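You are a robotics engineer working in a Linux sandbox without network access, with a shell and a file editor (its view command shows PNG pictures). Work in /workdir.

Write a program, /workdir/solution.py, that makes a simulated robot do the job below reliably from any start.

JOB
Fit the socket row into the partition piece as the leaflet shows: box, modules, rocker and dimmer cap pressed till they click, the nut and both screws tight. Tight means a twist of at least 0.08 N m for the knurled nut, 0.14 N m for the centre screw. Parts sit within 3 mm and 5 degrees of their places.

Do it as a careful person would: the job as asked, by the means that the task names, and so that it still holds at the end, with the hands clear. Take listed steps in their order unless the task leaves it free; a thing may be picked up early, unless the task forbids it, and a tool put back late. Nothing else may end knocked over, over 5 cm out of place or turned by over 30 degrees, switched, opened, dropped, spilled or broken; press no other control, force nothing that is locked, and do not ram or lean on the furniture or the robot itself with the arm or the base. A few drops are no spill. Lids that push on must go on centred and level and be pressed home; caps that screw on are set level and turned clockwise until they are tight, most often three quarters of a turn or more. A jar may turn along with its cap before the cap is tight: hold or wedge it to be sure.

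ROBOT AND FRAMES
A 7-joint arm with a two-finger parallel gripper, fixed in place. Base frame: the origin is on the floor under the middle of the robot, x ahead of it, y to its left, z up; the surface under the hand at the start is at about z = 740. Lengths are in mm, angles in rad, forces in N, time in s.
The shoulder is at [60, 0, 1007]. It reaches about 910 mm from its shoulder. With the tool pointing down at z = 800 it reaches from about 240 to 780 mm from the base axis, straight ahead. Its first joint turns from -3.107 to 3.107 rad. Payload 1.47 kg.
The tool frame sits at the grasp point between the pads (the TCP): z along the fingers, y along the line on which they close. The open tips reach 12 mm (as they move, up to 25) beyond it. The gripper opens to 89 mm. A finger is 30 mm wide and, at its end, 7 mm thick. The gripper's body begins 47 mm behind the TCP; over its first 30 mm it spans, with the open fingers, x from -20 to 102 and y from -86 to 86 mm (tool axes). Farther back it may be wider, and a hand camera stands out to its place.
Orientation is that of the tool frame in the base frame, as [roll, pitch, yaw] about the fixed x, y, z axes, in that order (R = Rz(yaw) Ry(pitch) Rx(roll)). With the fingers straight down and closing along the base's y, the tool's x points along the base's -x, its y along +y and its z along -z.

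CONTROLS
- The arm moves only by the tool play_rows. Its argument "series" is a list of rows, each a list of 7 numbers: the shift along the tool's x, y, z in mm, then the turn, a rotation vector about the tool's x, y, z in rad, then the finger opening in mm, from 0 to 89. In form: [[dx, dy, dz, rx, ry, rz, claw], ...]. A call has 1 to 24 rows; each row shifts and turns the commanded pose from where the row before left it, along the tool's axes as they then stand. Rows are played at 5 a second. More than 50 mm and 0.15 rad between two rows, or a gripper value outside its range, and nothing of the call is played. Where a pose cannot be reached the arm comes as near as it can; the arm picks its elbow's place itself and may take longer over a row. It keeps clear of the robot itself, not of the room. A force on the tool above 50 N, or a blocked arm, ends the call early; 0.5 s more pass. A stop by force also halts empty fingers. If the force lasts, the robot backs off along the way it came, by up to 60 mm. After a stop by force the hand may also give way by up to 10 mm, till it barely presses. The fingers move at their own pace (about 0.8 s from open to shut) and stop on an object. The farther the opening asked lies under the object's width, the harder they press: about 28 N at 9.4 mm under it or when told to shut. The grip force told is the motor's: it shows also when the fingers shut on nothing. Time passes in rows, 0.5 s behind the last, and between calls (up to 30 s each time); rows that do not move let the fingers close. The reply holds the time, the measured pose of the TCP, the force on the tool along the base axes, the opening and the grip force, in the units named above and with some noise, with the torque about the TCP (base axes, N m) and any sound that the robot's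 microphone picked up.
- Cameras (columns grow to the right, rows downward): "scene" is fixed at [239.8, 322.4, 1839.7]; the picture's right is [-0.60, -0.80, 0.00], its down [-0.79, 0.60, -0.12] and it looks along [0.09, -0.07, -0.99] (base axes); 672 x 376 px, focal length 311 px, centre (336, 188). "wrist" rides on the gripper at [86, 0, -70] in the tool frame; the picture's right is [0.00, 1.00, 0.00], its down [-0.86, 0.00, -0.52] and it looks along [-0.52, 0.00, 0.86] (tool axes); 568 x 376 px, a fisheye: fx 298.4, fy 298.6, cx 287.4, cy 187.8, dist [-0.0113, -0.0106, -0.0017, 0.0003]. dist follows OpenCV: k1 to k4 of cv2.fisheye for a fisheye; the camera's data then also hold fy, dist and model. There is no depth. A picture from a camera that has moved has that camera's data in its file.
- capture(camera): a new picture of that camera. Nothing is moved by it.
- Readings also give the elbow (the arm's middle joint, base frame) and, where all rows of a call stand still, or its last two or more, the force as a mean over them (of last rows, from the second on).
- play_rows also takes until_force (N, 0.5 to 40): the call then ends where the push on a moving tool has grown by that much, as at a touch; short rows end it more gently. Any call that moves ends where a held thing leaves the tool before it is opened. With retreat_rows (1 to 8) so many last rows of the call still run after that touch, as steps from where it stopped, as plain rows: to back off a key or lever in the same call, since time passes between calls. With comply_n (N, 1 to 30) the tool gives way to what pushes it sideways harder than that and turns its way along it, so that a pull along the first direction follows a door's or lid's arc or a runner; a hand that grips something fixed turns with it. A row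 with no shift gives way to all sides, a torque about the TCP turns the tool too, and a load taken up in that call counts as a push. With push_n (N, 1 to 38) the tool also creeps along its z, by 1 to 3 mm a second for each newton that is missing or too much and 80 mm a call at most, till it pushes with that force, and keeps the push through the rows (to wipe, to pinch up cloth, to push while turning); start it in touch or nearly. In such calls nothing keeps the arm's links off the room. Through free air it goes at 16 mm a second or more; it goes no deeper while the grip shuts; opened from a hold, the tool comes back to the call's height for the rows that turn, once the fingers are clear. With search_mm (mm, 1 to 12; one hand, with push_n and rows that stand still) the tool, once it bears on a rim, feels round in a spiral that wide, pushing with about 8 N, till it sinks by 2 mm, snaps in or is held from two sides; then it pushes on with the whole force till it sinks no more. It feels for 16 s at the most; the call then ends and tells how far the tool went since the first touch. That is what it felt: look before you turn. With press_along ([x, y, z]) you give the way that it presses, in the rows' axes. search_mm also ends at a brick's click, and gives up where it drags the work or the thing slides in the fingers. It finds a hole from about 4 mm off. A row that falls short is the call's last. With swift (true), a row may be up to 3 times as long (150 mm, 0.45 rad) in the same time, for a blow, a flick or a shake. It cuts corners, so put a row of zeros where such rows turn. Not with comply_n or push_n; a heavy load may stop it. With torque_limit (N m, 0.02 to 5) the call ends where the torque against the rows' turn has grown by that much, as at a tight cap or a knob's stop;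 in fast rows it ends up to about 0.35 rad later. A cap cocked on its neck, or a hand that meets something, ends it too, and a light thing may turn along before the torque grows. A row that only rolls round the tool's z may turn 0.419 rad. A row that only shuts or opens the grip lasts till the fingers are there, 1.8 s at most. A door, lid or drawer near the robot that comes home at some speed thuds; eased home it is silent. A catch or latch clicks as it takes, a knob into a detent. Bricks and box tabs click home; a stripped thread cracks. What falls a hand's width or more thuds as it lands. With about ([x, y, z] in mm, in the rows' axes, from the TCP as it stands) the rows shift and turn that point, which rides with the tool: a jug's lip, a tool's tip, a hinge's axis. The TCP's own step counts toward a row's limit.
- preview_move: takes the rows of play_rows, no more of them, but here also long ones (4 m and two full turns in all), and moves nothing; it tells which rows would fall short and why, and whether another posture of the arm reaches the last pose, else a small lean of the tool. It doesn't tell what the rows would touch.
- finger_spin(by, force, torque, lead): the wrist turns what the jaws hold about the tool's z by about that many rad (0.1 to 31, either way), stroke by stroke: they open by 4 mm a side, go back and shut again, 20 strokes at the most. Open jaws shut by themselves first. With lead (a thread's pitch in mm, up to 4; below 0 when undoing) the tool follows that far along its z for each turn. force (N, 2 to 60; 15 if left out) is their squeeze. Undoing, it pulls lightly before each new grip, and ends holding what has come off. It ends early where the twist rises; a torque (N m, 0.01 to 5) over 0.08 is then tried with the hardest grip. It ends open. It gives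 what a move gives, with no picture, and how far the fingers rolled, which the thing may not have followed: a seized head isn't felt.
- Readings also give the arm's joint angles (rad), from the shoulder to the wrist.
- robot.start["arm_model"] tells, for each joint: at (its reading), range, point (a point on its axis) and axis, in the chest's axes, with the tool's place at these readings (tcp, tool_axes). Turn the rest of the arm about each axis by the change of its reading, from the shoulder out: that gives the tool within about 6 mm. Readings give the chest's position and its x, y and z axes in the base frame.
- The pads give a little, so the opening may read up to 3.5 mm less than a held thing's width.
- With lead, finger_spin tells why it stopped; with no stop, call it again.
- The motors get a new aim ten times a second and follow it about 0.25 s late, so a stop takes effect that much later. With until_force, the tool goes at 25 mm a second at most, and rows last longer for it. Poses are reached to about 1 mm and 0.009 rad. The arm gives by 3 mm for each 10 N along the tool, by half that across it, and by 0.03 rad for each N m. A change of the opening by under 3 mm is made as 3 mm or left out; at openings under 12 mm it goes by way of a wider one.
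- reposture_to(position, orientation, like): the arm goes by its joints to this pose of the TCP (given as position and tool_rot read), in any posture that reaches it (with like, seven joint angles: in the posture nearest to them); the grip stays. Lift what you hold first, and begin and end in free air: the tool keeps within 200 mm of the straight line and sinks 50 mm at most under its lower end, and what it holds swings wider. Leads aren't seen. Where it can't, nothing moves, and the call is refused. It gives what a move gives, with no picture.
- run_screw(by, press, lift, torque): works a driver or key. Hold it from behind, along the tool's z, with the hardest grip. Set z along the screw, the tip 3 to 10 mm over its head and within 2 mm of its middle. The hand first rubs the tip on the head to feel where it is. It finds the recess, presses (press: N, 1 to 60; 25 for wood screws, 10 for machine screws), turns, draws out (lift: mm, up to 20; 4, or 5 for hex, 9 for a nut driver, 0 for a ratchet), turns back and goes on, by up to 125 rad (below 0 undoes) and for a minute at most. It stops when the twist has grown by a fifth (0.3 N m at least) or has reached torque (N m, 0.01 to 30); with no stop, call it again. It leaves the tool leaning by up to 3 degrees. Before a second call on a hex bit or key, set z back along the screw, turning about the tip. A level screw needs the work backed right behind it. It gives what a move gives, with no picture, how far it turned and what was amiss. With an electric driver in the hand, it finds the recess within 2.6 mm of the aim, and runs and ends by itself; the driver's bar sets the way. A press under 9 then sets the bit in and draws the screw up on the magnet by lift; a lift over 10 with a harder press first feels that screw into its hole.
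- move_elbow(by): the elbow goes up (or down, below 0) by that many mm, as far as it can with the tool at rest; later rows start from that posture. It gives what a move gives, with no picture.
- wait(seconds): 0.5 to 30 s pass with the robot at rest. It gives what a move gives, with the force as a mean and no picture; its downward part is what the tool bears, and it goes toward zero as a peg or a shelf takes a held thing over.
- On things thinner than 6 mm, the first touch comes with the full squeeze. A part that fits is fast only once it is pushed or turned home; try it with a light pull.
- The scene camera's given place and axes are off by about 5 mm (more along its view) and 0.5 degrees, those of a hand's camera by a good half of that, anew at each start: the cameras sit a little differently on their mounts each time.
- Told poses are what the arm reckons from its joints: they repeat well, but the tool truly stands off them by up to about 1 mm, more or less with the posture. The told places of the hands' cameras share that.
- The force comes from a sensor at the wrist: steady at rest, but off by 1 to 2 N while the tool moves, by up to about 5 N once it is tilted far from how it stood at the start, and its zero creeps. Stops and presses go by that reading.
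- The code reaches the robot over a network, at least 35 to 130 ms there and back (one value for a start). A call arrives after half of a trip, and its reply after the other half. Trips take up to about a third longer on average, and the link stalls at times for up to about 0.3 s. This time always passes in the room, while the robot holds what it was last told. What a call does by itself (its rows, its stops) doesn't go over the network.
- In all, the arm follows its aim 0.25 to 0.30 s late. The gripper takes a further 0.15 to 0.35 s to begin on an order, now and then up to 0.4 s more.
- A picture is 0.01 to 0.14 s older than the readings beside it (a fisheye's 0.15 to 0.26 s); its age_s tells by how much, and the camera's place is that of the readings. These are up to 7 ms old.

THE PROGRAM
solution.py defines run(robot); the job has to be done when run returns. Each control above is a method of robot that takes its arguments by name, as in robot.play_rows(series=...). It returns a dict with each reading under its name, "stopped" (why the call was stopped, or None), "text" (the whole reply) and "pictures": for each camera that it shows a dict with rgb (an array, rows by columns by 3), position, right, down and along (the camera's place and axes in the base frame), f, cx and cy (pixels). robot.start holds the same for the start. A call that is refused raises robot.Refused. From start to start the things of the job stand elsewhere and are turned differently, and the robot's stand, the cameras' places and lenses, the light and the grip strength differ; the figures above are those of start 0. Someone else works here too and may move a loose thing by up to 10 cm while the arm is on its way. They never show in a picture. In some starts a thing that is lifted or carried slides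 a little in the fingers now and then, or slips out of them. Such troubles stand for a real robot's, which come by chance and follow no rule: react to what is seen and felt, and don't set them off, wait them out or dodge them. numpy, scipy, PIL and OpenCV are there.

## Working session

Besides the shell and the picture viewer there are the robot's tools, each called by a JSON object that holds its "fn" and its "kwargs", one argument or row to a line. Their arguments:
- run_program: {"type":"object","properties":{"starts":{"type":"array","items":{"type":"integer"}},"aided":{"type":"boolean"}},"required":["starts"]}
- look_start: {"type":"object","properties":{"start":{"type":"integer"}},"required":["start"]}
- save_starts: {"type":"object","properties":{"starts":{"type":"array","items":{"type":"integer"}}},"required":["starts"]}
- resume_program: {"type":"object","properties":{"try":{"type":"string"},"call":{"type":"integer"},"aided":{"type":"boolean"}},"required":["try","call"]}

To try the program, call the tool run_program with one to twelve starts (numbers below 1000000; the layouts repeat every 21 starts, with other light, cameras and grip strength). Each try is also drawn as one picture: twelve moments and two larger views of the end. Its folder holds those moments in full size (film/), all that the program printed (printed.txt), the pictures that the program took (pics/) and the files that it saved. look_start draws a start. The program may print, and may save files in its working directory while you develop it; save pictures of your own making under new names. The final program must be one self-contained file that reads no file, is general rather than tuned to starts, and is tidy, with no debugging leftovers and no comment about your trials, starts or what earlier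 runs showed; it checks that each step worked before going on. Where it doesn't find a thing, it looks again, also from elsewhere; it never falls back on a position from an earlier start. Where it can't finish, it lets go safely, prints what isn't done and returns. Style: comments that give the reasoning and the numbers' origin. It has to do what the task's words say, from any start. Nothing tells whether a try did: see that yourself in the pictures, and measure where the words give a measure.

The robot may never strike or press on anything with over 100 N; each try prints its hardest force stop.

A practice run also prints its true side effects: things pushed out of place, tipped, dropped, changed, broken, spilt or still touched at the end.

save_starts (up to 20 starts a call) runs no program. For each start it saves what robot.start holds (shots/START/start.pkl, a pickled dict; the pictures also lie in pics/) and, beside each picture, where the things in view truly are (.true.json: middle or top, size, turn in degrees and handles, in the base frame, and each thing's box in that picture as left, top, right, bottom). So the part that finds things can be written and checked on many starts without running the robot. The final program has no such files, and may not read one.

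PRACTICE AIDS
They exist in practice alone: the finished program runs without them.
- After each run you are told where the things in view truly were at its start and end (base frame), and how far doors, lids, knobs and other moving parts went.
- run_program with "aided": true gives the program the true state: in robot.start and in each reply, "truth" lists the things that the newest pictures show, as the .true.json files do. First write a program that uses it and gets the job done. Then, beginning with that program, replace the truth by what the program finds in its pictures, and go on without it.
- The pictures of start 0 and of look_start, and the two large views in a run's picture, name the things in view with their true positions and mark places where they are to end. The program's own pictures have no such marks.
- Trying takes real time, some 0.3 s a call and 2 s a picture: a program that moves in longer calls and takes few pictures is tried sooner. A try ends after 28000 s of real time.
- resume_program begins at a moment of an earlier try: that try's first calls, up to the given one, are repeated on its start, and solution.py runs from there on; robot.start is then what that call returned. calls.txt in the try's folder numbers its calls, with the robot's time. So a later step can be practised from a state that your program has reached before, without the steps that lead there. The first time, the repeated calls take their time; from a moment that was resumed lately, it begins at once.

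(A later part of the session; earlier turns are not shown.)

{"fn": "run_program", "kwargs": {
  "starts": [102,103,104,105,106,107,108,109,110,111,112,113]
}}

```text
start 102: the program ran to its end; ended at 1261 s after 717 calls; force stops 0; side effects: none; picture: runs/060_start102/film.png
truly, at the start (base frame, mm): four-way frame middle [527.0, -194.0, 746.0], turned -46.0 degrees; socket cover middle [493.0, -22.0, 747.0], turned 159.0 degrees; data cover middle [658.0, -175.0, 747.0], turned -150.0 degrees; dimmer cover middle [590.0, -117.0, 744.0], turned 21.0 degrees; cavity box middle [235.0, -262.0, 765.0], turned -132.0 degrees; power module middle [101.0, -585.0, 759.0], turned 94.0 degrees; data module middle [307.0, -743.0, 759.0], turned 125.0 degrees; switch module middle [1.0, -513.0, 759.0], turned -72.0 degrees; dimmer module middle [113.0, -450.0, 770.0], turned -141.0 degrees; switch rocker middle [785.0, -262.0, 747.0], turned 137.0 degrees; knurled nut middle [51.0, -643.0, 744.0], turned -37.0 degrees; dimmer cap middle [341.0, -569.0, 751.0], turned -29.0 degrees
truly, at the end (base frame, mm): four-way frame middle [343.0, -357.0, 809.0], turned -135.0 degrees; socket cover middle [419.0, -281.0, 817.0], turned -135.0 degrees; data cover middle [368.0, -332.0, 817.0], turned -135.0 degrees; dimmer cover middle [268.0, -432.0, 815.0], turned -45.0 degrees; switch rocker middle [318.0, -382.0, 817.0], turned 45.0 degrees; dimmer cap middle [268.0, -432.0, 831.0], turned -29.0 degrees; centre screw middle [368.0, -332.0, 816.0], turned 31.0 degrees; centre screw middle [418.0, -282.0, 816.0], turned 43.0 degrees; socket row leaflet middle [623.0, -532.0, 873.0], turned -129.0 degrees
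truly, parts that move: way bar (green end pushed in: it drives in; red: o slides from -5 (shut) to 5 (open) mm: 5 at the start, 5 to 5 on the way, 5 at the end; electric cross screwdriver shaft turns from 0 (shut) to 360 (open) degrees: -0 at the start, -2981.8 to -0 on the way, -2981.8 at the end
ALL DONE

start 103: the program ran to its end; ended at 1298 s after 716 calls; force stops 0; side effects: none; picture: runs/060_start103/film.png
truly, at the start (base frame, mm): four-way frame middle [318.0, 514.0, 746.0], turned 40.0 degrees; socket cover middle [143.0, 486.0, 747.0], turned -51.0 degrees; data cover middle [236.0, 577.0, 747.0], turned -45.0 degrees; dimmer cover middle [424.0, 732.0, 744.0], turned 59.0 degrees; cavity box middle [428.0, 209.0, 765.0], turned -51.0 degrees; power module middle [822.0, 143.0, 759.0], turned -91.0 degrees; data module middle [674.0, 199.0, 759.0], turned 142.0 degrees; switch module middle [732.0, 54.0, 759.0], turned 42.0 degrees; dimmer module middle [609.0, 68.0, 770.0], turned 41.0 degrees; switch rocker middle [467.0, 655.0, 747.0], turned -24.0 degrees; knurled nut middle [652.0, -53.0, 744.0], turned 130.0 degrees; dimmer cap middle [543.0, 2.0, 751.0], turned -105.0 degrees; socket row leaflet middle [738.0, 489.0, 873.0], turned -37.0 degrees
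truly, at the end (base frame, mm): four-way frame middle [498.0, 343.0, 809.0], turned -45.0 degrees; socket cover middle [423.0, 419.0, 817.0], turned -45.0 degrees; data cover middle [473.0, 368.0, 817.0], turned -45.0 degrees; dimmer cover middle [573.0, 268.0, 814.0], turned 45.0 degrees; switch rocker middle [524.0, 318.0, 817.0], turned -45.0 degrees; dimmer cap middle [574.0, 268.0, 831.0], turned -75.0 degrees; centre screw middle [423.0, 418.0, 816.0], turned 120.0 degrees; centre screw middle [473.0, 368.0, 816.0], turned 136.0 degrees; socket row leaflet middle [738.0, 489.0, 873.0], turned -37.0 degrees
truly, parts that move: way bar (green end pushed in: it drives in; red: o slides from -5 (shut) to 5 (open) mm: 5 at the start, 5 to 5 on the way, 5 at the end; electric cross screwdriver shaft turns from 0 (shut) to 360 (open) degrees: -0 at the start, -2905 to -0 on the way, -2905 at the end
TROUBLE the arm fell short of a pose
TROUBLE in recover the arm fell short of a pose
ALL DONE

start 104: the program ran to its end; ended at 1864 s after 974 calls; force stops 0; side effects: none; picture: runs/060_start104/film.png
truly, at the start (base frame, mm): four-way frame middle [442.0, 125.0, 746.0], turned -3.0 degrees; socket cover middle [337.0, 239.0, 747.0], turned -87.0 degrees; data cover middle [565.0, 226.0, 747.0], turned -94.0 degrees; dimmer cover middle [482.0, 228.0, 744.0], turned -88.0 degrees; cavity box middle [332.0, -88.0, 765.0], turned -98.0 degrees; power module middle [480.0, -340.0, 759.0], turned -99.0 degrees; data module middle [312.0, -478.0, 759.0], turned -119.0 degrees; switch module middle [459.0, -457.0, 759.0], turned -32.0 degrees; dimmer module middle [620.0, -204.0, 770.0], turned 138.0 degrees; switch rocker middle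 [703.0, 178.0, 747.0], turned 43.0 degrees; knurled nut middle [329.0, -392.0, 744.0], turned 128.0 degrees; dimmer cap middle [504.0, -19.0, 751.0], turned 30.0 degrees
truly, at the end (base frame, mm): four-way frame middle [495.0, -110.0, 809.0], turned -90.0 degrees; socket cover middle [495.0, -4.0, 817.0], turned -91.0 degrees; data cover middle [495.0, -75.0, 817.0], turned -91.0 degrees; dimmer cover middle [495.0, -217.0, 815.0], turned -180.0 degrees; switch rocker middle [495.0, -146.0, 817.0], turned -90.0 degrees; dimmer cap middle [495.0, -217.0, 831.0], turned 79.0 degrees; centre screw middle [495.0, -74.0, 816.0], turned 88.0 degrees; centre screw middle [495.0, -4.0, 816.0], turned 87.0 degrees; socket row leaflet middle [803.0, -167.0, 873.0], turned -94.0 degrees
truly, parts that move: way bar (green end pushed in: it drives in; red: o slides from -5 (shut) to 5 (open) mm: 5 at the start, 5 to 5 on the way, 5 at the end; electric cross screwdriver shaft turns from 0 (shut) to 360 (open) degrees: -0 at the start, -68773.9 to -0 on the way, -68773.9 at the end
TROUBLE a thing slipped out of the fingers
TROUBLE the bit finds no recess
TROUBLE a thing slipped out of the fingers
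ALL DONE

start 105: the program ran to its end; ended at 1337 s after 743 calls; force stops 0; side effects: none; picture: runs/060_start105/film.png
truly, at the start (base frame, mm): four-way frame middle [301.0, 491.0, 746.0], turned 45.0 degrees; socket cover middle [133.0, 484.0, 747.0], turned -127.0 degrees; data cover middle [477.0, 686.0, 747.0], turned 157.0 degrees; dimmer cover middle [196.0, 547.0, 744.0], turned 127.0 degrees; cavity box middle [406.0, 239.0, 765.0], turned -42.0 degrees; power module middle [619.0, 126.0, 759.0], turned 34.0 degrees; data module middle [634.0, -10.0, 759.0], turned -53.0 degrees; switch module middle [703.0, 211.0, 759.0], turned -46.0 degrees; dimmer module middle [549.0, 42.0, 770.0], turned 34.0 degrees; switch rocker middle [260.0, 603.0, 747.0], turned -18.0 degrees; knurled nut middle [857.0, 166.0, 744.0], turned 60.0 degrees; dimmer cap middle [678.0, 303.0, 751.0], turned 79.0 degrees
truly, at the end (base frame, mm): four-way frame middle [499.0, 343.0, 809.0], turned -45.0 degrees; socket cover middle [423.0, 418.0, 817.0], turned -45.0 degrees; data cover middle [474.0, 368.0, 817.0], turned 135.0 degrees; dimmer cover middle [574.0, 267.0, 815.0], turned 45.0 degrees; switch rocker middle [524.0, 318.0, 817.0], turned -45.0 degrees; dimmer cap middle [574.0, 268.0, 831.0], turned 65.0 degrees; centre screw middle [423.0, 418.0, 816.0], turned 180.0 degrees; centre screw middle [473.0, 368.0, 816.0], turned 145.0 degrees; socket row leaflet middle [722.0, 534.0, 873.0], turned -61.0 degrees
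truly, parts that move: way bar (green end pushed in: it drives in; red: o slides from -5 (shut) to 5 (open) mm: 5 at the start, 5 to 5 on the way, 5 at the end; electric cross screwdriver shaft turns from 0 (shut) to 360 (open) degrees: -0 at the start, -2954.2 to -0 on the way, -2954.2 at the end
ALL DONE

start 106: the program ran to its end; ended at 1152 s after 627 calls; force stops 0; side effects: none; picture: runs/060_start106/film.png
truly, at the start (base frame, mm): four-way frame middle [434.0, 228.0, 746.0], turned -9.0 degrees; socket cover middle [342.0, 369.0, 747.0], turned -72.0 degrees; data cover middle [620.0, 341.0, 747.0], turned -100.0 degrees; dimmer cover middle [489.0, 343.0, 744.0], turned -99.0 degrees; cavity box middle [341.0, -58.0, 765.0], turned -87.0 degrees; power module middle [457.0, -218.0, 759.0], turned -164.0 degrees; data module middle [349.0, -361.0, 759.0], turned -89.0 degrees; switch module middle [454.0, -336.0, 759.0], turned 72.0 degrees; dimmer module middle [335.0, -261.0, 770.0], turned -95.0 degrees; switch rocker middle [622.0, 113.0, 747.0], turned -2.0 degrees; knurled nut middle [638.0, -395.0, 744.0], turned 67.0 degrees; dimmer cap middle [503.0, -30.0, 751.0], turned -130.0 degrees; centre screw middle [289.0, -322.0, 744.0], turned 101.0 degrees; cross screwdriver middle [399.0, 443.0, 755.0], turned 0.0 degrees; blank module middle [370.0, 508.0, 779.0], turned -90.0 degrees; electric cross screwdriver middle [595.0, 429.0, 899.0], turned 0.0 degrees
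truly, at the end (base frame, mm): four-way frame middle [495.0, -10.0, 809.0], turned -90.0 degrees; socket cover middle [495.0, 96.0, 817.0], turned -90.0 degrees; data cover middle [495.0, 25.0, 817.0], turned 90.0 degrees; dimmer cover middle [495.0, -117.0, 815.0], turned 180.0 degrees; switch rocker middle [495.0, -46.0, 817.0], turned -90.0 degrees; dimmer cap middle [495.0, -116.0, 831.0], turned -174.0 degrees; centre screw middle [495.0, 97.0, 816.0], turned 81.0 degrees; centre screw middle [495.0, 25.0, 816.0], turned 89.0 degrees; socket row leaflet middle [805.0, 26.0, 873.0], turned -81.0 degrees
truly, parts that move: way bar (green end pushed in: it drives in; red: o slides from -5 (shut) to 5 (open) mm: 5 at the start, 5 to 5 on the way, 5 at the end; electric cross screwdriver shaft turns from 0 (shut) to 360 (open) degrees: -0 at the start, -2899.2 to -0 on the way, -2899.2 at the end
ALL DONE

start 107: the program ran to its end; ended at 1187 s after 631 calls; force stops 0; side effects: none; picture: runs/060_start107/film.png
truly, at the start (base frame, mm): four-way frame middle [436.0, 235.0, 746.0], turned -180.0 degrees; socket cover middle [333.0, 343.0, 747.0], turned -66.0 degrees; data cover middle [643.0, 148.0, 747.0], turned 88.0 degrees; dimmer cover middle [666.0, 344.0, 744.0], turned -163.0 degrees; cavity box middle [343.0, -4.0, 765.0], turned -93.0 degrees; power module middle [436.0, -262.0, 759.0], turned 101.0 degrees; data module middle [310.0, -375.0, 759.0], turned 141.0 degrees; switch module middle [431.0, -376.0, 759.0], turned 138.0 degrees; dimmer module middle [329.0, -223.0, 770.0], turned -96.0 degrees; switch rocker middle [634.0, 7.0, 747.0], turned 18.0 degrees; knurled nut middle [500.0, -111.0, 744.0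], turned 120.0 degrees; dimmer cap middle [627.0, -292.0, 751.0], turned -60.0 degrees; centre screw middle [310.0, -289.0, 744.0], turned 125.0 degrees
truly, at the end (base frame, mm): four-way frame middle [495.0, -10.0, 809.0], turned 90.0 degrees; socket cover middle [495.0, 97.0, 817.0], turned -90.0 degrees; data cover middle [495.0, 26.0, 817.0], turned 90.0 degrees; dimmer cover middle [495.0, -116.0, 814.0], turned 0.0 degrees; switch rocker middle [495.0, -45.0, 817.0], turned -90.0 degrees; dimmer cap middle [495.0, -116.0, 831.0], turned -90.0 degrees; centre screw middle [495.0, 97.0, 816.0], turned 90.0 degrees; centre screw middle [495.0, 26.0, 816.0], turned 89.0 degrees; socket row leaflet middle [821.0, -55.0, 873.0], turned -97.0 degrees
truly, parts that move: way bar (green end pushed in: it drives in; red: o slides from -5 (shut) to 5 (open) mm: 5 at the start, 5 to 5 on the way, 5 at the end; electric cross screwdriver shaft turns from 0 (shut) to 360 (open) degrees: -0 at the start, -2890.5 to -0 on the way, -2890.5 at the end
ALL DONE

start 108: the program ran to its end; ended at 1255 s after 694 calls; force stops 0; side effects: none; picture: runs/060_start108/film.png
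truly, at the start (base frame, mm): four-way frame middle [200.0, 524.0, 746.0], turned 46.0 degrees; socket cover middle [49.0, 515.0, 747.0], turned -87.0 degrees; data cover middle [219.0, 692.0, 747.0], turned -17.0 degrees; dimmer cover middle [92.0, 591.0, 744.0], turned -48.0 degrees; cavity box middle [264.0, 283.0, 765.0], turned -48.0 degrees; power module middle [425.0, 153.0, 759.0], turned -143.0 degrees; data module middle [533.0, 12.0, 759.0], turned -39.0 degrees; switch module middle [578.0, 115.0, 759.0], turned -51.0 degrees; dimmer module middle [789.0, 312.0, 770.0], turned 7.0 degrees; switch rocker middle [334.0, 707.0, 747.0], turned -107.0 degrees; dimmer cap middle [368.0, 399.0, 751.0], turned 118.0 degrees
truly, at the end (base frame, mm): four-way frame middle [393.0, 378.0, 809.0], turned 135.0 degrees; socket cover middle [317.0, 454.0, 817.0], turned -44.0 degrees; data cover middle [367.0, 403.0, 817.0], turned 135.0 degrees; dimmer cover middle [468.0, 303.0, 815.0], turned -135.0 degrees; switch rocker middle [418.0, 353.0, 817.0], turned 135.0 degrees; dimmer cap middle [468.0, 303.0, 831.0], turned -91.0 degrees; centre screw middle [317.0, 454.0, 816.0], turned 135.0 degrees; centre screw middle [367.0, 403.0, 816.0], turned 123.0 degrees; socket row leaflet middle [627.0, 589.0, 873.0], turned -40.0 degrees
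truly, parts that move: way bar (green end pushed in: it drives in; red: o slides from -5 (shut) to 5 (open) mm: 5 at the start, 5 to 5 on the way, 5 at the end; electric cross screwdriver shaft turns from 0 (shut) to 360 (open) degrees: -0 at the start, -2940.7 to -0 on the way, -2940.7 at the end
ALL DONE

start 109: the program ran to its end; ended at 1427 s after 777 calls; force stops 0; side effects: none; picture: runs/060_start109/film.png
truly, at the start (base frame, mm): four-way frame middle [308.0, 486.0, 746.0], turned 44.0 degrees; socket cover middle [142.0, 497.0, 747.0], turned 0.0 degrees; data cover middle [508.0, 531.0, 747.0], turned 173.0 degrees; dimmer cover middle [280.0, 607.0, 744.0], turned -60.0 degrees; cavity box middle [400.0, 235.0, 765.0], turned 141.0 degrees; power module middle [662.0, 154.0, 759.0], turned -79.0 degrees; data module middle [792.0, 130.0, 759.0], turned 145.0 degrees; switch module middle [624.0, -32.0, 759.0], turned 37.0 degrees; dimmer module middle [546.0, 69.0, 770.0], turned 65.0 degrees; switch rocker middle [456.0, 700.0, 747.0], turned 64.0 degrees; knurled nut middle [658.0, 32.0, 744.0], turned -41.0 degrees; dimmer cap middle [455.0, 364.0, 751.0], turned -33.0 degrees
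truly, at the end (base frame, mm): four-way frame middle [499.0, 343.0, 809.0], turned -45.0 degrees; socket cover middle [423.0, 418.0, 817.0], turned -44.0 degrees; data cover middle [473.0, 368.0, 817.0], turned 135.0 degrees; dimmer cover middle [574.0, 267.0, 814.0], turned -135.0 degrees; switch rocker middle [524.0, 318.0, 817.0], turned -45.0 degrees; dimmer cap middle [574.0, 268.0, 831.0], turned 12.0 degrees; centre screw middle [423.0, 418.0, 816.0], turned 150.0 degrees; centre screw middle [473.0, 368.0, 816.0], turned 150.0 degrees; socket row leaflet middle [775.0, 517.0, 873.0], turned -38.0 degrees
truly, parts that move: way bar (green end pushed in: it drives in; red: o slides from -5 (shut) to 5 (open) mm: 5 at the start, 5 to 5 on the way, 5 at the end; electric cross screwdriver shaft turns from 0 (shut) to 360 (open) degrees: -0 at the start, -2965.2 to -0 on the way, -2965.2 at the end
TROUBLE a thing slipped out of the fingers
ALL DONE

start 110: the program ran to its end; ended at 1396 s after 786 calls; force stops 0; side effects: none; picture: runs/060_start110/film.png
truly, at the start (base frame, mm): four-way frame middle [204.0, 476.0, 746.0], turned 41.0 degrees; socket cover middle [106.0, 532.0, 747.0], turned 65.0 degrees; data cover middle [228.0, 644.0, 747.0], turned -61.0 degrees; dimmer cover middle [383.0, 655.0, 744.0], turned 115.0 degrees; cavity box middle [292.0, 267.0, 765.0], turned -46.0 degrees; power module middle [659.0, 252.0, 759.0], turned -28.0 degrees; data module middle [560.0, -51.0, 759.0], turned 17.0 degrees; switch module middle [629.0, 86.0, 759.0], turned 88.0 degrees; dimmer module middle [483.0, 105.0, 770.0], turned 5.0 degrees; switch rocker middle [457.0, 722.0, 747.0], turned -65.0 degrees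; knurled nut middle [399.0, 362.0, 744.0], turned 124.0 degrees; dimmer cap middle [790.0, 255.0, 751.0], turned -108.0 degrees
truly, at the end (base frame, mm): four-way frame middle [428.0, 343.0, 809.0], turned -45.0 degrees; socket cover middle [353.0, 418.0, 818.0], turned 135.0 degrees; data cover middle [403.0, 368.0, 817.0], turned 135.0 degrees; dimmer cover middle [503.0, 267.0, 814.0], turned 45.0 degrees; switch rocker middle [453.0, 318.0, 817.0], turned -45.0 degrees; dimmer cap middle [503.0, 268.0, 831.0], turned -78.0 degrees; centre screw middle [403.0, 368.0, 816.0], turned 136.0 degrees; centre screw middle [353.0, 418.0, 816.0], turned 119.0 degrees; socket row leaflet middle [676.0, 522.0, 873.0], turned -47.0 degrees
truly, parts that move: way bar (green end pushed in: it drives in; red: o slides from -5 (shut) to 5 (open) mm: 5 at the start, 5 to 5 on the way, 5 at the end; electric cross screwdriver shaft turns from 0 (shut) to 360 (open) degrees: -0 at the start, -2906 to -0 on the way, -2906 at the end
ALL DONE

start 111: the program ran to its end; ended at 1523 s after 795 calls; force stops 0; side effects: none; picture: runs/060_start111/film.png
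truly, at the start (base frame, mm): four-way frame middle [453.0, 260.0, 746.0], turned -2.0 degrees; socket cover middle [327.0, 377.0, 747.0], turned -55.0 degrees; data cover middle [726.0, 338.0, 747.0], turned 28.0 degrees; dimmer cover middle [616.0, 375.0, 744.0], turned 160.0 degrees; cavity box middle [337.0, 44.0, 765.0], turned -93.0 degrees; power module middle [460.0, -221.0, 759.0], turned -176.0 degrees; data module middle [340.0, -322.0, 759.0], turned 179.0 degrees; switch module middle [445.0, -323.0, 759.0], turned -95.0 degrees; dimmer module middle [306.0, -187.0, 770.0], turned -18.0 degrees; switch rocker middle [492.0, 120.0, 747.0], turned -13.0 degrees; knurled nut middle [383.0, -132.0, 744.0], turned 20.0 degrees; dimmer cap middle [619.0, -23.0, 751.0], turned -52.0 degrees; centre screw middle [484.0, 18.0, 744.0], turned 135.0 degrees
truly, at the end (base frame, mm): four-way frame middle [495.0, 40.0, 809.0], turned 90.0 degrees; socket cover middle [495.0, 147.0, 817.0], turned -90.0 degrees; data cover middle [495.0, 76.0, 817.0], turned 90.0 degrees; dimmer cover middle [495.0, -66.0, 815.0], turned 90.0 degrees; switch rocker middle [495.0, 5.0, 817.0], turned 90.0 degrees; dimmer cap middle [495.0, -66.0, 831.0], turned -69.0 degrees; centre screw middle [495.0, 147.0, 816.0], turned 44.0 degrees; centre screw middle [495.0, 75.0, 816.0], turned 86.0 degrees; socket row leaflet middle [822.0, 21.0, 873.0], turned -94.0 degrees
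truly, parts that move: way bar (green end pushed in: it drives in; red: o slides from -5 (shut) to 5 (open) mm: 5 at the start, 5 to 5 on the way, 5 at the end; electric cross screwdriver shaft turns from 0 (shut) to 360 (open) degrees: -0 at the start, -2967.1 to -0 on the way, -2967.1 at the end
TROUBLE a thing slipped out of the fingers
ALL DONE

start 112: the program ran to its end; ended at 1333 s after 720 calls; force stops 0; side effects: none; picture: runs/060_start112/film.png
truly, at the start (base frame, mm): four-way frame middle [478.0, 192.0, 746.0], turned 0.0 degrees; socket cover middle [350.0, 297.0, 747.0], turned -10.0 degrees; data cover middle [508.0, 293.0, 747.0], turned 104.0 degrees; dimmer cover middle [626.0, 32.0, 744.0], turned 81.0 degrees; cavity box middle [333.0, -34.0, 765.0], turned -89.0 degrees; power module middle [564.0, -311.0, 759.0], turned -56.0 degrees; data module middle [432.0, -349.0, 759.0], turned -3.0 degrees; switch module middle [744.0, -340.0, 759.0], turned -159.0 degrees; dimmer module middle [345.0, -305.0, 770.0], turned -90.0 degrees; switch rocker middle [699.0, 257.0, 747.0], turned -129.0 degrees; knurled nut middle [496.0, -84.0, 744.0], turned 161.0 degrees; dimmer cap middle [634.0, -133.0, 751.0], turned -48.0 degrees; centre screw middle [490.0, -270.0, 744.0], turned -144.0 degrees; socket row leaflet middle [805.0, -46.0, 873.0], turned -86.0 degrees
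truly, at the end (base frame, mm): four-way frame middle [495.0, -60.0, 809.0], turned -90.0 degrees; socket cover middle [495.0, 46.0, 817.0], turned -89.0 degrees; data cover middle [495.0, -25.0, 817.0], turned 90.0 degrees; dimmer cover middle [495.0, -166.0, 814.0], turned 0.0 degrees; switch rocker middle [495.0, -95.0, 817.0], turned 90.0 degrees; dimmer cap middle [495.0, -166.0, 831.0], turned -48.0 degrees; centre screw middle [495.0, -24.0, 816.0], turned -129.0 degrees; centre screw middle [495.0, 46.0, 816.0], turned 90.0 degrees; socket row leaflet middle [805.0, -46.0, 873.0], turned -86.0 degrees
truly, parts that move: way bar (green end pushed in: it drives in; red: o slides from -5 (shut) to 5 (open) mm: 5 at the start, 5 to 5 on the way, 5 at the end; electric cross screwdriver shaft turns from 0 (shut) to 360 (open) degrees: -0 at the start, -2980.5 to -0 on the way, -2980.5 at the end
ALL DONE

start 113: the program ran to its end; ended at 1148 s after 646 calls; force stops 0; side effects: none; picture: runs/060_start113/film.png
truly, at the start (base frame, mm): four-way frame middle [510.0, -112.0, 746.0], turned -51.0 degrees; socket cover middle [515.0, 52.0, 747.0], turned 126.0 degrees; data cover middle [477.0, -407.0, 747.0], turned 118.0 degrees; dimmer cover middle [629.0, -39.0, 744.0], turned 5.0 degrees; cavity box middle [274.0, -226.0, 765.0], turned -129.0 degrees; power module middle [198.0, -482.0, 759.0], turned -96.0 degrees; data module middle [13.0, -442.0, 759.0], turned -123.0 degrees; switch module middle [280.0, -552.0, 759.0], turned -135.0 degrees; dimmer module middle [122.0, -402.0, 770.0], turned -35.0 degrees; switch rocker middle [785.0, -278.0, 747.0], turned 52.0 degrees; knurled nut middle [379.0, -484.0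, 744.0], turned -141.0 degrees; dimmer cap middle [186.0, -659.0, 751.0], turned 33.0 degrees; centre screw middle [352.0, -352.0, 744.0], turned 21.0 degrees; centre screw middle [363.0, -568.0, 744.0], turned 7.0 degrees; socket row leaflet middle [615.0, -515.0, 873.0], turned -136.0 degrees
truly, at the end (base frame, mm): four-way frame middle [378.0, -322.0, 809.0], turned -135.0 degrees; socket cover middle [454.0, -246.0, 817.0], turned 45.0 degrees; data cover middle [404.0, -296.0, 817.0], turned -135.0 degrees; dimmer cover middle [303.0, -397.0, 814.0], turned -46.0 degrees; switch rocker middle [353.0, -347.0, 817.0], turned 45.0 degrees; dimmer cap middle [303.0, -397.0, 831.0], turned 48.0 degrees; centre screw middle [404.0, -296.0, 816.0], turned 60.0 degrees; centre screw middle [454.0, -246.0, 816.0], turned 48.0 degrees; socket row leaflet middle [615.0, -515.0, 873.0], turned -136.0 degrees
truly, parts that move: way bar (green end pushed in: it drives in; red: o slides from -5 (shut) to 5 (open) mm: 5 at the start, 5 to 5 on the way, 5 at the end; electric cross screwdriver shaft turns from 0 (shut) to 360 (open) degrees: -0 at the start, -2979.1 to -0 on the way, -2979.1 at the end
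ALL DONE
```

```bash
cd /workdir; grep -n "TROUBLE" runs/060_*/trace.txt; n=$(grep -n "TROUBLE" runs/060_start103/trace.txt | head -1 | cut -d: -f1); sed -n $((n-14)),$((n+22))p runs/060_start103/trace.txt | cut -c1-240
```

```text
runs/060_start103/trace.txt:1096:TROUBLE the arm fell short of a pose
runs/060_start103/trace.txt:1102:TROUBLE in recover the arm fell short of a pose
runs/060_start104/trace.txt:262:TROUBLE a thing slipped out of the fingers
runs/060_start104/trace.txt:1150:TROUBLE the bit finds no recess
runs/060_start104/trace.txt:1437:TROUBLE a thing slipped out of the fingers
runs/060_start109/trace.txt:1112:TROUBLE a thing slipped out of the fingers
runs/060_start111/trace.txt:759:TROUBLE a thing slipped out of the fingers
  #587 rows3  t 959.9 [424.6, 732.1, 858.0] F [-0.9, -0.7, 1.2] w 70.8 0.0 j3 -0.00 
  #588 rows1  t 960.7 [424.7, 732.9, 845.0] F [-0.9, -0.7, 1.1] w 70.8 0.0 j3 0.00 
  #589 rows13 {'until_force': 6} t 964.3 [424.9, 731.9, 768.1] F [-0.8, -0.6, 1.4] w 70.8 0.0 j3 -0.01 
  #590 rows3  t 966.7 [424.6, 731.9, 769.3] F [-0.7, -0.7, 1.1] w 54.7 28.0 j3 -0.01 
  #591 rows4  t 968.3 [424.3, 732.1, 859.2] F [-0.9, -0.5, 1.2] w 54.7 27.7 j3 0.01 
  #592 rows1  t 969.2 [424.3, 732.1, 858.9] F [-0.8, -0.4, 1.0] w 54.7 28.2 j3 0.01 
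  #593 capture 87 dimmer cover
   fit 294 ['dimmer cover'] [424.56 732.42 831.86] [ -0.07   0.16 -31.14] share 0.99 n 73 str 0.79
   fit 295 ['dimmer cover'] [424.53 732.42 831.82] [ -0.21   0.12 -31.08] share 0.99 n 73 str 0.79
   fit 296 ['dimmer cover'] [425.1  733.46 830.03] [  0.28  -0.05 -30.95] share 0.33 n 75 str 0.14
   fit 297 ['dimmer cover'] [426.71 736.19 825.37] [ -0.3    0.11 -30.93] share 0.23 n 83 str 0.09
in hand [-15.6    0.08  22.09] [-28.33 -28.41  86.92]
  #594 rows19  t 975.3 [265.2, 364.5, 857.9] F [-1.3, -0.1, 1.2] w 54.7 27.6 j3 -2.06 
  #595 rows1  t 977.2 [265.8, 365.0, 887.7] F [-0.9, -0.4, 1.4] w 54.7 27.6 j3 -1.96 out of reach, approached as far as the arm can: row 1 (row 1: the arm would meet the robot's body; short by 10.0 mm and 0.0 rad)
TROUBLE the arm fell short of a pose
== saved trouble595 at call 595
  #596 rows4  t 979.0 [265.5, 364.8, 941.1] F [-1.0, -0.7, 1.1] w 54.7 27.6 j3 -2.06 
  #597 rows13  t 983.5 [265.6, 364.3, 858.2] F [-1.0, -0.8, 1.3] w 54.7 27.5 j3 -1.87 
  #598 rows2  t 984.6 [264.9, 364.6, 898.3] F [-1.1, -0.6, 1.2] w 54.7 28.2 j3 -2.00 
  #599 rows18  t 986.1 [264.2, 363.3, 917.4] F [-1.2, -0.3, 1.2] w 54.7 28.0 j3 -1.91 out of reach, approached as far as the arm can: row 2 (row 2: the arm would meet the robot's body; short by 6.0 mm and 0.07 rad)
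TROUBLE in recover the arm fell short of a pose
  #600 rows2  t 987.1 [264.2, 362.8, 940.5] F [-1.1, -0.6, 1.0] w 54.7 27.3 j3 -1.96 
  #601 rows13  t 992.6 [265.2, 365.5, 857.6] F [-0.9, -0.6, 1.1] w 54.7 27.5 j3 -1.00 
  #602 reposture_to  t 994.6 [265.0, 365.0, 857.5] F [-1.2, -0.8, 1.0] w 54.7 27.8 j3 0.01 
  #603 rows1  t 995.5 [265.1, 365.0, 857.7] F [-0.9, -0.9, 1.1] w 54.7 27.5 j3 0.01 
  #604 capture 88 dimmer cover
   fit 298 ['dimmer cover'] [265.54 365.45 830.8 ] [  0.22   0.04 -45.22] share 0.99 n 73 str 0.78
   fit 299 ['dimmer cover'] [265.55 365.43 830.76] [  0.22   0.06 -45.23] share 0.99 n 73 str 0.78
   fit 300 ['dimmer cover'] [266.14 365.9  829.37] [ -1.26   0.65 -45.19] share 0.24 n 75 str 0.13
   fit 301 ['dimmer cover'] [268.36 368.35 825.13] [  0.25   0.09 -45.3 ] share 0.11 n 81 str 0.04
in hand [-15.45   0.    22.03] [-28.32 -28.4   86.9 ]
  #605 rows16 {'until_force': 4} t 999.6 [265.6, 365.1, 780.0] F [-1.1, -1.0, 1.1] w 54.7 28.0 j3 0.07 
  #606 rows9 {'until_force': 3} t 1002.0 [265.2, 365.3, 768.0] F [-1.1, -0.5, 1.5] w 54.7 27.9 j3 0.09 stopped in row 9: FORCE
set down 0.19820776030212528 roll 0.0 lean 36.20192796479913
  #607 rows3  t 1003.6 [265.2, 365.3, 768.0] F [-1.0, -0.8, 1.4] w 67.2 0.1 j3 0.09 
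  #608 rows3  t 1004.9 [265.2, 364.8, 807.5] F [-1.1, -1.0, 1.0] w 67.7 0.0 j3 0.04 
  #609 rows2  t 1006.1 [265.6, 365.3, 858.2] F [-1.1, -0.9, 1.4] w 67.7 0.0 j3 0.03 
```

```bash
cd /workdir && n=$(grep -n "grip driver" runs/060_start104/trace.txt | head -1 | cut -d: -f1); sed -n "$n,\$p" runs/060_start104/trace.txt | grep -v "^   fit\|^drawn" | cut -c1-200 | sed -e "s/'press_along': \[[^]]*\]//; s/np.float64//g" | head -150
```

```text
grip driver heading 90.0 lean 39.867310175161336 opening 58.0 tool [ -0.     1.34 200.09] 42 True cost 0.0
  #503 rows3  t 869.5 [479.4, -3.8, 874.7] F [-0.2, 0.3, -0.3] w 88.3 0.0 j3 0.00 
  #504 reposture_to  t 872.7 [594.0, 329.4, 1029.4] F [0.2, 0.3, -0.6] w 88.3 0.1 j3 0.08 
  #505 rows1  t 873.5 [594.1, 329.2, 1029.6] F [-0.1, 0.2, -0.4] w 88.3 0.1 j3 0.08 
  #506 capture 90 None
  #507 rows3  t 875.6 [594.1, 329.2, 1029.6] F [-0.1, 0.3, -0.5] w 58.4 0.0 j3 0.08 
  #508 rows1  t 876.5 [593.9, 328.3, 1015.8] F [-0.2, 0.6, -0.6] w 58.4 0.0 j3 0.08 
  #509 rows13 {'until_force': 6} t 880.1 [594.3, 328.9, 941.0] F [-0.2, 0.5, -0.2] w 58.4 0.1 j3 -0.04 
  #510 rows3  t 882.0 [594.2, 328.9, 940.8] F [0.1, 0.4, -0.4] w 42.0 28.4 j3 -0.04 
  #511 rows4  t 883.4 [594.2, 328.6, 1029.7] F [-0.3, 0.4, -3.6] w 42.0 27.6 j3 0.04 
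  #512 rows1  t 884.3 [594.3, 328.9, 1029.8] F [-0.3, 0.4, -3.8] w 42.0 27.6 j3 0.04 
  #513 capture 91 driver
in hand [127.98  -0.38 153.95] [31.39 31.22 85.86]
  #514 rows24  t 890.6 [543.6, -40.5, 1066.9] F [-0.1, -0.2, -3.7] w 42.0 27.6 j3 -0.41 
  #515 rows6  t 892.5 [496.0, -73.7, 1051.1] F [-0.5, 0.0, -2.7] w 42.0 27.5 j3 -0.49 
  #516 reposture_to  t 893.9 [496.4, -73.9, 1050.7] F [-0.6, 0.1, -3.2] w 42.0 28.2 j3 -0.01 
  #517 rows1  t 894.7 [496.3, -74.0, 1051.0] F [-0.5, -0.1, -2.8] w 42.0 27.3 j3 -0.01 
  #518 capture 92 driver
in hand [127.02  -0.5  158.95] [30.83 30.62 85.99]
  #519 rows2  t 896.4 [440.2, -73.4, 1053.5] F [-0.7, 0.2, -2.8] w 42.0 27.5 j3 -0.01 
  #520 rows10 {'until_force': 4} t 899.0 [440.2, -73.9, 1004.8] F [-1.1, 0.1, -2.8] w 42.0 27.5 j3 -0.02 
  #521 rows14 {'until_force': 3} t 901.6 [440.5, -73.8, 999.8] F [-0.7, 0.2, -2.9] w 42.0 28.0 j3 -0.02 stopped in row 9: FORCE
board touch -0.36047726682784287
  #522 rows1  t 902.4 [440.5, -74.0, 1037.8] F [-0.7, -0.1, -3.4] w 42.0 27.7 j3 -0.02 
  #523 rows2  t 903.4 [497.9, -72.9, 1038.7] F [-0.8, 0.7, -2.8] w 42.0 27.2 j3 -0.01 
  #524 rows4 {'until_force': 4} t 904.9 [498.1, -73.1, 1028.7] F [-0.6, 0.5, -3.1] w 42.0 27.8 j3 -0.01 
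  #525 rows12 {'until_force': 3} t 907.5 [498.4, -73.9, 1022.9] F [0.1, 0.3, -2.6] w 42.0 27.5 j3 -0.01 stopped in row 10: FORCE
bit touch (0, 0) [-36.16   2.12  79.23] -1.0
  #526 rows3  t 908.8 [497.8, -74.2, 1030.4] F [-0.4, 0.3, -3.1] w 42.0 27.1 j3 -0.01 
  #527 rows2 {'until_force': 4} t 909.8 [495.8, -71.2, 1028.3] F [-0.6, 0.2, -3.2] w 42.0 27.3 j3 -0.01 
  #528 rows12 {'until_force': 3} t 912.2 [496.7, -72.0, 1024.0] F [-0.5, 0.4, -2.7] w 42.0 27.5 j3 -0.01 stopped in row 9: FORCE
bit touch ((-0.8322936730942848), (1.8185948536513634)) [-38.06  -0.39  80.34] 0.10000000000002274
  #529 rows3  t 913.4 [495.9, -72.2, 1032.0] F [-0.6, 0.6, -3.5] w 42.0 27.4 j3 -0.01 
  #530 rows2 {'until_force': 4} t 914.4 [495.6, -73.2, 1028.8] F [-0.5, 0.2, -3.1] w 42.0 28.1 j3 -0.01 
  #531 rows12 {'until_force': 3} t 917.7 [495.0, -74.3, 1019.6] F [-0.3, 0.2, -2.8] w 42.0 27.7 j3 -0.01 stopped in row 12: FORCE
bit touch ((-1.9910961790008663), (0.1885099625169708)) [-35.76  -2.09  75.94] -4.2999999999999545
  #532 rows8 {'push_n': 13, } t 920.0 [496.5, -72.2, 1019.6] F [-0.4, 3.0, 9.4] w 42.0 27.9 j3 -0.01 
  #533 rows8 {'push_n': 13, } t 922.2 [496.5, -72.6, 1019.6] F [0.8, 2.7, 9.1] w 42.0 28.1 j3 -0.01 
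  #534 rows8 {'push_n': 13, } t 924.4 [497.0, -72.3, 1019.6] F [0.3, 3.0, 11.1] w 42.0 28.0 j3 -0.01 
  #535 rows8 {'push_n': 13, } t 926.7 [496.4, -74.3, 1019.3] F [-0.3, 0.7, 8.2] w 42.0 27.3 j3 -0.01 
  #536 rows8 {'push_n': 13, } t 928.9 [496.3, -74.0, 1019.3] F [-0.6, 0.6, 10.0] w 42.0 27.8 j3 -0.01 
driven 0.08 [-36.21  -0.59  75.64] False
  #537 rows3  t 930.2 [494.7, -74.2, 1019.4] F [-0.4, 0.6, 2.7] w 42.0 27.6 j3 -0.01 
  #538 rows3  t 931.4 [494.7, -74.4, 1020.4] F [-0.6, 0.6, -3.5] w 42.0 28.0 j3 -0.01 
  #539 rows3  t 932.7 [494.8, -73.6, 1021.0] F [-0.5, 0.5, -3.4] w 42.0 27.6 j3 -0.01 
  #540 rows3  t 933.9 [495.6, -74.2, 1022.0] F [-0.5, 0.2, -3.3] w 42.0 28.0 j3 -0.01 
  #541 rows3  t 935.2 [495.2, -73.8, 1022.5] F [-0.3, 0.3, -3.3] w 42.0 27.4 j3 -0.01 
  #542 rows3  t 936.4 [495.1, -73.8, 1030.7] F [-0.6, 0.5, -3.4] w 42.0 27.5 j3 -0.01 
  #543 rows2 {'until_force': 4} t 937.4 [496.8, -75.2, 1028.9] F [-0.1, 0.6, -3.2] w 42.0 27.3 j3 -0.02 
  #544 rows12 {'until_force': 3} t 940.7 [495.7, -75.6, 1019.5] F [-0.6, 0.7, -3.1] w 42.0 27.6 j3 -0.02 stopped in row 12: FORCE
bit touch ((-1.1588025059065827), (-1.6300848911343924)) [-33.82  -1.8   75.84] -4.399999999999977
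  #545 rows8 {'push_n': 13, } t 942.9 [497.0, -75.3, 1019.5] F [-0.5, 0.3, 10.8] w 42.0 27.4 j3 -0.02 
  #546 rows8 {'push_n': 13, } t 945.1 [496.9, -75.7, 1019.5] F [-0.3, 0.8, 9.2] w 42.0 27.5 j3 -0.02 
  #547 rows8 {'push_n': 13, } t 947.4 [497.0, -75.4, 1019.5] F [-0.2, 0.7, 10.2] w 42.0 27.6 j3 -0.02 
  #548 rows8 {'push_n': 13, } t 949.6 [497.0, -75.1, 1019.5] F [-1.0, 1.0, 11.2] w 42.0 27.8 j3 -0.02 
  #549 rows8 {'push_n': 13, } t 951.9 [497.1, -75.3, 1019.4] F [-0.5, 0.7, 11.3] w 42.0 28.2 j3 -0.02 
driven 0.030000000000000006 [-34.28   0.01  75.74] False
  #550 rows3  t 953.1 [496.0, -74.9, 1019.4] F [-0.2, 0.8, -0.6] w 42.0 27.8 j3 -0.01 
  #551 rows3  t 954.4 [495.9, -75.1, 1019.5] F [-0.3, 0.4, -3.2] w 42.0 27.3 j3 -0.02 
  #552 rows3  t 955.6 [495.6, -75.0, 1021.0] F [-0.7, 0.6, -3.1] w 42.0 27.8 j3 -0.01 
  #553 rows3  t 956.9 [495.6, -75.5, 1021.7] F [-0.6, 0.5, -3.6] w 42.0 27.9 j3 -0.02 
  #554 rows3  t 958.1 [495.8, -75.2, 1022.9] F [-0.4, 0.1, -3.3] w 42.0 27.7 j3 -0.01 
  #555 rows3  t 959.5 [495.5, -75.8, 1030.5] F [-1.0, 0.0, -3.9] w 42.0 27.5 j3 -0.02 
  #556 rows2 {'until_force': 4} t 960.5 [498.3, -75.6, 1029.2] F [-0.5, 0.6, -3.0] w 42.0 27.4 j3 -0.02 
  #557 rows12 {'until_force': 3} t 963.7 [497.8, -75.1, 1019.4] F [-0.6, 0.2, -3.1] w 42.0 27.8 j3 -0.02 stopped in row 12: FORCE
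bit touch ((0.8322936730942846), (-1.8185948536513634)) [-34.16  -0.11  75.75] -4.5
  #558 rows8 {'push_n': 13, } t 966.0 [498.5, -75.0, 1019.3] F [0.2, 1.4, 16.9] w 42.0 27.5 j3 -0.02 
  #559 rows8 {'push_n': 13, } t 968.2 [498.5, -74.5, 1019.3] F [-1.3, 1.7, 10.2] w 42.0 27.6 j3 -0.02 
  #560 rows8 {'push_n': 13, } t 970.5 [498.8, -75.1, 1019.3] F [-0.8, 1.1, 8.8] w 42.0 28.0 j3 -0.02 
  #561 rows8 {'push_n': 13, } t 972.7 [498.6, -74.8, 1019.3] F [-0.8, 1.3, 11.9] w 42.0 27.4 j3 -0.02 
  #562 rows8 {'push_n': 13, } t 974.9 [498.7, -74.9, 1019.3] F [-1.6, 1.3, 10.8] w 42.0 27.6 j3 -0.02 
driven 0.020000000000000004 [-35.65   1.2   75.64] False
  #563 rows3  t 976.2 [498.7, -75.0, 1019.3] F [-0.2, 0.3, 0.1] w 42.0 27.8 j3 -0.02 
  #564 rows3  t 977.4 [498.5, -75.1, 1019.4] F [-0.2, 0.5, -3.3] w 42.0 27.5 j3 -0.02 
  #565 rows3  t 978.7 [498.2, -75.7, 1020.8] F [-0.2, 0.7, -3.4] w 42.0 27.9 j3 -0.02 
  #566 rows3  t 979.9 [498.1, -75.8, 1020.9] F [-0.2, 0.2, -3.6] w 42.0 28.0 j3 -0.02 
  #567 rows3  t 981.2 [498.1, -75.7, 1022.3] F [-0.6, 0.5, -3.6] w 42.0 27.4 j3 -0.02 
  #568 rows3  t 982.4 [497.7, -75.7, 1023.6] F [-0.8, 0.4, -3.6] w 42.0 27.5 j3 -0.02 
  #569 rows3  t 983.7 [499.0, -75.0, 1031.1] F [-0.4, 0.3, -3.4] w 42.0 27.8 j3 -0.02 
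  #570 rows2 {'until_force': 4} t 984.8 [500.6, -73.4, 1028.2] F [-1.0, 0.7, -3.2] w 42.0 27.6 j3 -0.02 
  #571 rows12 {'until_force': 3} t 987.8 [499.1, -74.5, 1019.5] F [-1.2, 0.7, -3.3] w 42.0 27.1 j3 -0.02 stopped in row 12: FORCE
bit touch ((1.9910961790008663), (-0.18850996251697105)) [-35.23   1.19  75.85] -4.399999999999977
  #572 rows8 {'push_n': 13, } t 990.1 [500.3, -73.4, 1019.3] F [-2.0, 2.3, 8.6] w 42.0 27.2 j3 -0.02 
  #573 rows8 {'push_n': 13, } t 992.3 [500.1, -73.8, 1019.3] F [-1.6, 1.6, 8.3] w 42.0 28.2 j3 -0.02 
  #574 rows8 {'push_n': 13, } t 994.5 [500.0, -74.5, 1019.3] F [-1.8, 1.1, 10.4] w 42.0 28.2 j3 -0.02 
  #575 rows8 {'push_n': 13, } t 996.8 [500.3, -73.9, 1019.2] F [0.3, 1.4, 14.9] w 42.0 28.1 j3 -0.02 
  #576 rows8 {'push_n': 13, } t 999.0 [500.1, -74.3, 1019.2] F [-2.4, 1.9, 9.8] w 42.0 27.6 j3 -0.02 
driven 0.060000000000000005 [-36.56   2.39  75.55] False
  #577 rows3  t 1000.3 [499.7, -74.6, 1019.2] F [-1.5, 0.8, 0.0] w 42.0 27.7 j3 -0.02 
  #578 rows3  t 1001.5 [499.4, -74.3, 1019.3] F [-1.4, 0.9, -3.0] w 42.0 27.8 j3 -0.02 
  #579 rows3  t 1002.8 [499.3, -74.6, 1020.5] F [-0.6, 0.5, -3.1] w 42.0 27.5 j3 -0.02 
  #580 rows3  t 1004.0 [499.7, -74.6, 1021.9] F [-0.8, 0.5, -3.4] w 42.0 27.6 j3 -0.02 
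  #581 rows3  t 1005.3 [499.5, -75.1, 1023.3] F [-0.7, 0.7, -3.5] w 42.0 28.2 j3 -0.02 
  #582 rows3  t 1006.5 [500.1, -74.8, 1030.9] F [-0.3, 0.5, -3.2] w 42.0 27.9 j3 -0.02 
  #583 rows2 {'until_force': 4} t 1007.7 [499.7, -71.4, 1028.5] F [-0.3, 0.3, -2.8] w 42.0 27.7 j3 -0.02 
  #584 rows12 {'until_force': 3} t 1010.9 [498.3, -72.7, 1019.6] F [-0.3, 0.6, -2.8] w 42.0 27.4 j3 -0.02 stopped in row 12: FORCE
bit touch ((1.1588025059065816), (1.6300848911343933)) [-37.35   1.21  75.94] -4.2999999999999545
  #585 rows8 {'push_n': 13, } t 1013.2 [498.9, -72.1, 1019.1] F [-0.8, 0.9, 11.4] w 42.0 27.8 j3 -0.02 
  #586 rows8 {'push_n': 13, } t 1015.4 [499.2, -72.3, 1019.1] F [-0.5, 0.8, 9.4] w 42.0 28.0 j3 -0.02 
  #587 rows8 {'push_n': 13, } t 1017.7 [498.6, -72.2, 1019.1] F [-0.2, 1.1, 9.0] w 42.0 27.9 j3 -0.02 
  #588 rows8 {'push_n': 13, } t 1020.0 [499.2, -72.2, 1019.1] F [-0.6, 0.9, 9.3] w 42.0 28.1 j3 -0.02 
  #589 rows8 {'push_n': 13, } t 1022.3 [498.6, -72.1, 1019.1] F [-0.3, 1.1, 9.9] w 42.0 27.4 j3 -0.02 
driven 0.1 [-37.95   1.71  75.44] False
  #590 rows3  t 1023.5 [498.8, -71.9, 1019.1] F [-0.6, 0.8, 2.4] w 42.0 28.1 j3 -0.01 
  #591 rows3  t 1024.8 [498.5, -72.2, 1020.0] F [-0.5, 0.6, -3.4] w 42.0 27.8 j3 -0.02 
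  #592 rows3  t 1026.0 [498.5, -72.3, 1021.4] F [-1.1, 0.3, -3.3] w 42.0 27.7 j3 -0.01 
  #593 rows3  t 1027.3 [498.3, -72.1, 1021.5] F [-0.7, 0.4, -3.0] w 42.0 27.9 j3 -0.02 
  #594 rows3  t 1028.5 [497.9, -72.0, 1022.8] F [-0.2, 0.6, -3.1] w 42.0 27.7 j3 -0.01 
  #595 rows3  t 1029.8 [497.2, -72.2, 1030.4] F [-0.2, 0.4, -3.3] w 42.0 28.2 j3 -0.01 
  #596 rows3 {'until_force': 4} t 1031.1 [494.6, -75.5, 1028.9] F [-0.2, 0.7, -3.0] w 42.0 28.3 j3 -0.02 
  #597 rows12 {'until_force': 3} t 1034.2 [493.8, -75.4, 1019.5] F [-0.4, 0.8, -2.6] w 42.0 28.3 j3 -0.02 stopped in row 12: FORCE
bit touch ((-3.228330298802929), (-1.5930735958614688)) [-34.98  -3.29  75.84] -4.399999999999977
  #598 rows8 {'push_n': 13, } t 1036.4 [495.0, -75.3, 1019.3] F [-0.6, 0.7, 9.2] w 42.0 27.7 j3 -0.02 
  #599 rows8 {'push_n': 13, } t 1038.7 [495.0, -75.3, 1019.3] F [-0.6, 0.7, 9.7] w 42.0 27.4 j3 -0.02 
  #600 rows8 {'push_n': 13, } t 1040.9 [495.0, -75.1, 1019.3] F [-0.4, 0.8, 11.4] w 42.0 27.7 j3 -0.02 
  #601 rows8 {'push_n': 13, } t 1043.2 [494.9, -75.2, 1019.3] F [-0.4, 0.7, 11.2] w 42.0 28.2 j3 -0.02 
  #602 rows8 {'push_n': 13, } t 1045.4 [495.1, -76.1, 1019.3] F [-0.6, 0.6, 9.3] w 42.0 28.3 j3 -0.02 
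driven 0.020000000000000004 [-34.46  -1.79  75.64] False
  #603 rows3  t 1046.7 [494.4, -75.4, 1019.1] F [-0.8, 0.9, 2.4] w 42.0 27.9 j3 -0.02 
  #604 rows3  t 1047.9 [494.1, -75.8, 1020.6] F [0.0, 0.8, -3.0] w 42.0 28.2 j3 -0.02 
  #605 rows3  t 1049.2 [493.9, -75.6, 1021.1] F [-0.4, 0.3, -3.3] w 42.0 27.6 j3 -0.02 
  #606 rows3  t 1050.4 [493.5, -75.6, 1022.1] F [-0.4, 0.5, -3.4] w 42.0 27.7 j3 -0.02 
  #607 rows3  t 1051.7 [493.4, -75.6, 1022.3] F [-0.3, 0.7, -3.6] w 42.0 28.3 j3 -0.02 
  #608 rows3  t 1052.9 [493.7, -75.7, 1023.8] F [-0.3, 0.6, -3.4] w 42.0 27.8 j3 -0.02 
  #609 rows3  t 1054.2 [493.8, -76.0, 1030.9] F [-0.4, 0.6, -3.2] w 42.0 28.0 j3 -0.02 
  #610 rows3 {'until_force': 4} t 1055.5 [496.9, -77.2, 1028.4] F [-0.4, 0.6, -3.2] w 42.0 27.3 j3 -0.02 
  #611 rows12 {'until_force': 3} t 1058.8 [498.0, -76.8, 1019.4] F [-0.2, 0.9, -2.8] w 42.0 27.9 j3 -0.02 stopped in row 12: FORCE
bit touch ((-0.23452294528720793), (-3.5923528485010787)) [-32.15   0.29  75.75] -4.5
  #612 rows8 {'push_n': 13, } t 1061.0 [499.5, -76.4, 1019.1] F [-0.7, 1.2, 11.7] w 42.0 28.3 j3 -0.02 
  #613 rows8 {'push_n': 13, } t 1063.5 [499.3, -76.5, 1019.1] F [-0.3, 0.5, 8.6] w 42.0 27.4 j3 -0.02 
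  #614 rows8 {'push_n': 13, } t 1065.7 [499.4, -76.4, 1019.1] F [-0.5, 1.1, 9.0] w 42.0 27.4 j3 -0.02 
  #615 rows8 {'push_n': 13, } t 1068.0 [499.0, -76.2, 1019.2] F [-0.5, 1.1, 10.7] w 42.0 27.8 j3 -0.02 
  #616 rows8 {'push_n': 13, } t 1070.2 [499.3, -76.4, 1019.2] F [-0.3, 0.7, 11.0] w 42.0 28.3 j3 -0.02 
driven 0.020000000000000004 [-32.55   2.2   75.54] False
  #617 rows3  t 1071.5 [498.3, -76.7, 1019.1] F [0.0, 0.6, 0.0] w 42.0 28.0 j3 -0.02 
  #618 rows3  t 1072.7 [498.0, -77.0, 1020.2] F [-0.6, 0.6, -3.1] w 42.0 27.7 j3 -0.02 
  #619 rows3  t 1073.9 [498.4, -76.0, 1020.8] F [-0.2, 0.8, -3.2] w 42.0 28.2 j3 -0.02 
  #620 rows3  t 1075.2 [499.0, -76.5, 1022.1] F [-0.8, 0.7, -3.2] w 42.0 28.3 j3 -0.02 
  #621 rows3  t 1076.4 [498.6, -76.7, 1022.4] F [-0.6, 0.6, -3.2] w 42.0 27.8 j3 -0.02 
  #622 rows3  t 1077.7 [497.7, -76.6, 1031.0] F [-0.9, 0.7, -3.4] w 42.0 27.4 j3 -0.02 
  #623 rows2 {'until_force': 4} t 1078.7 [501.2, -75.5, 1029.1] F [-0.9, 0.4, -3.3] w 42.0 27.8 j3 -0.02 
  #624 rows12 {'until_force': 3} t 1082.0 [500.0, -74.4, 1019.4] F [-0.7, 0.5, -3.2] w 42.0 28.1 j3 -0.02 stopped in row 12: FORCE
bit touch ((2.99380735351572), (-1.9992792526396101)) [-34.55   2.5   75.75] -4.5
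  #625 rows8 {'push_n': 13, } t 1084.3 [500.5, -74.5, 1019.3] F [-1.1, 0.9, 11.0] w 42.0 27.8 j3 -0.02 
  #626 rows8 {'push_n': 13, } t 1086.5 [500.3, -74.8, 1019.3] F [-0.7, 0.9, 11.0] w 42.0 27.8 j3 -0.02 
  #627 rows8 {'push_n': 13, } t 1088.7 [500.5, -74.9, 1019.3] F [-0.6, 0.7, 9.0] w 42.0 27.9 j3 -0.02 
  #628 rows8 {'push_n': 13, } t 1091.0 [500.3, -74.2, 1019.3] F [-0.5, 1.0, 11.5] w 42.0 28.2 j3 -0.02 
  #629 rows8 {'push_n': 13, } t 1093.4 [500.4, -74.2, 1019.3] F [-0.8, 1.0, 11.1] w 42.0 28.0 j3 -0.02 
driven 0.09 [-35.06   3.31  75.64] False
  #630 rows3  t 1094.6 [499.5, -74.8, 1019.3] F [-0.1, 0.3, -0.3] w 42.0 27.5 j3 -0.02 
```

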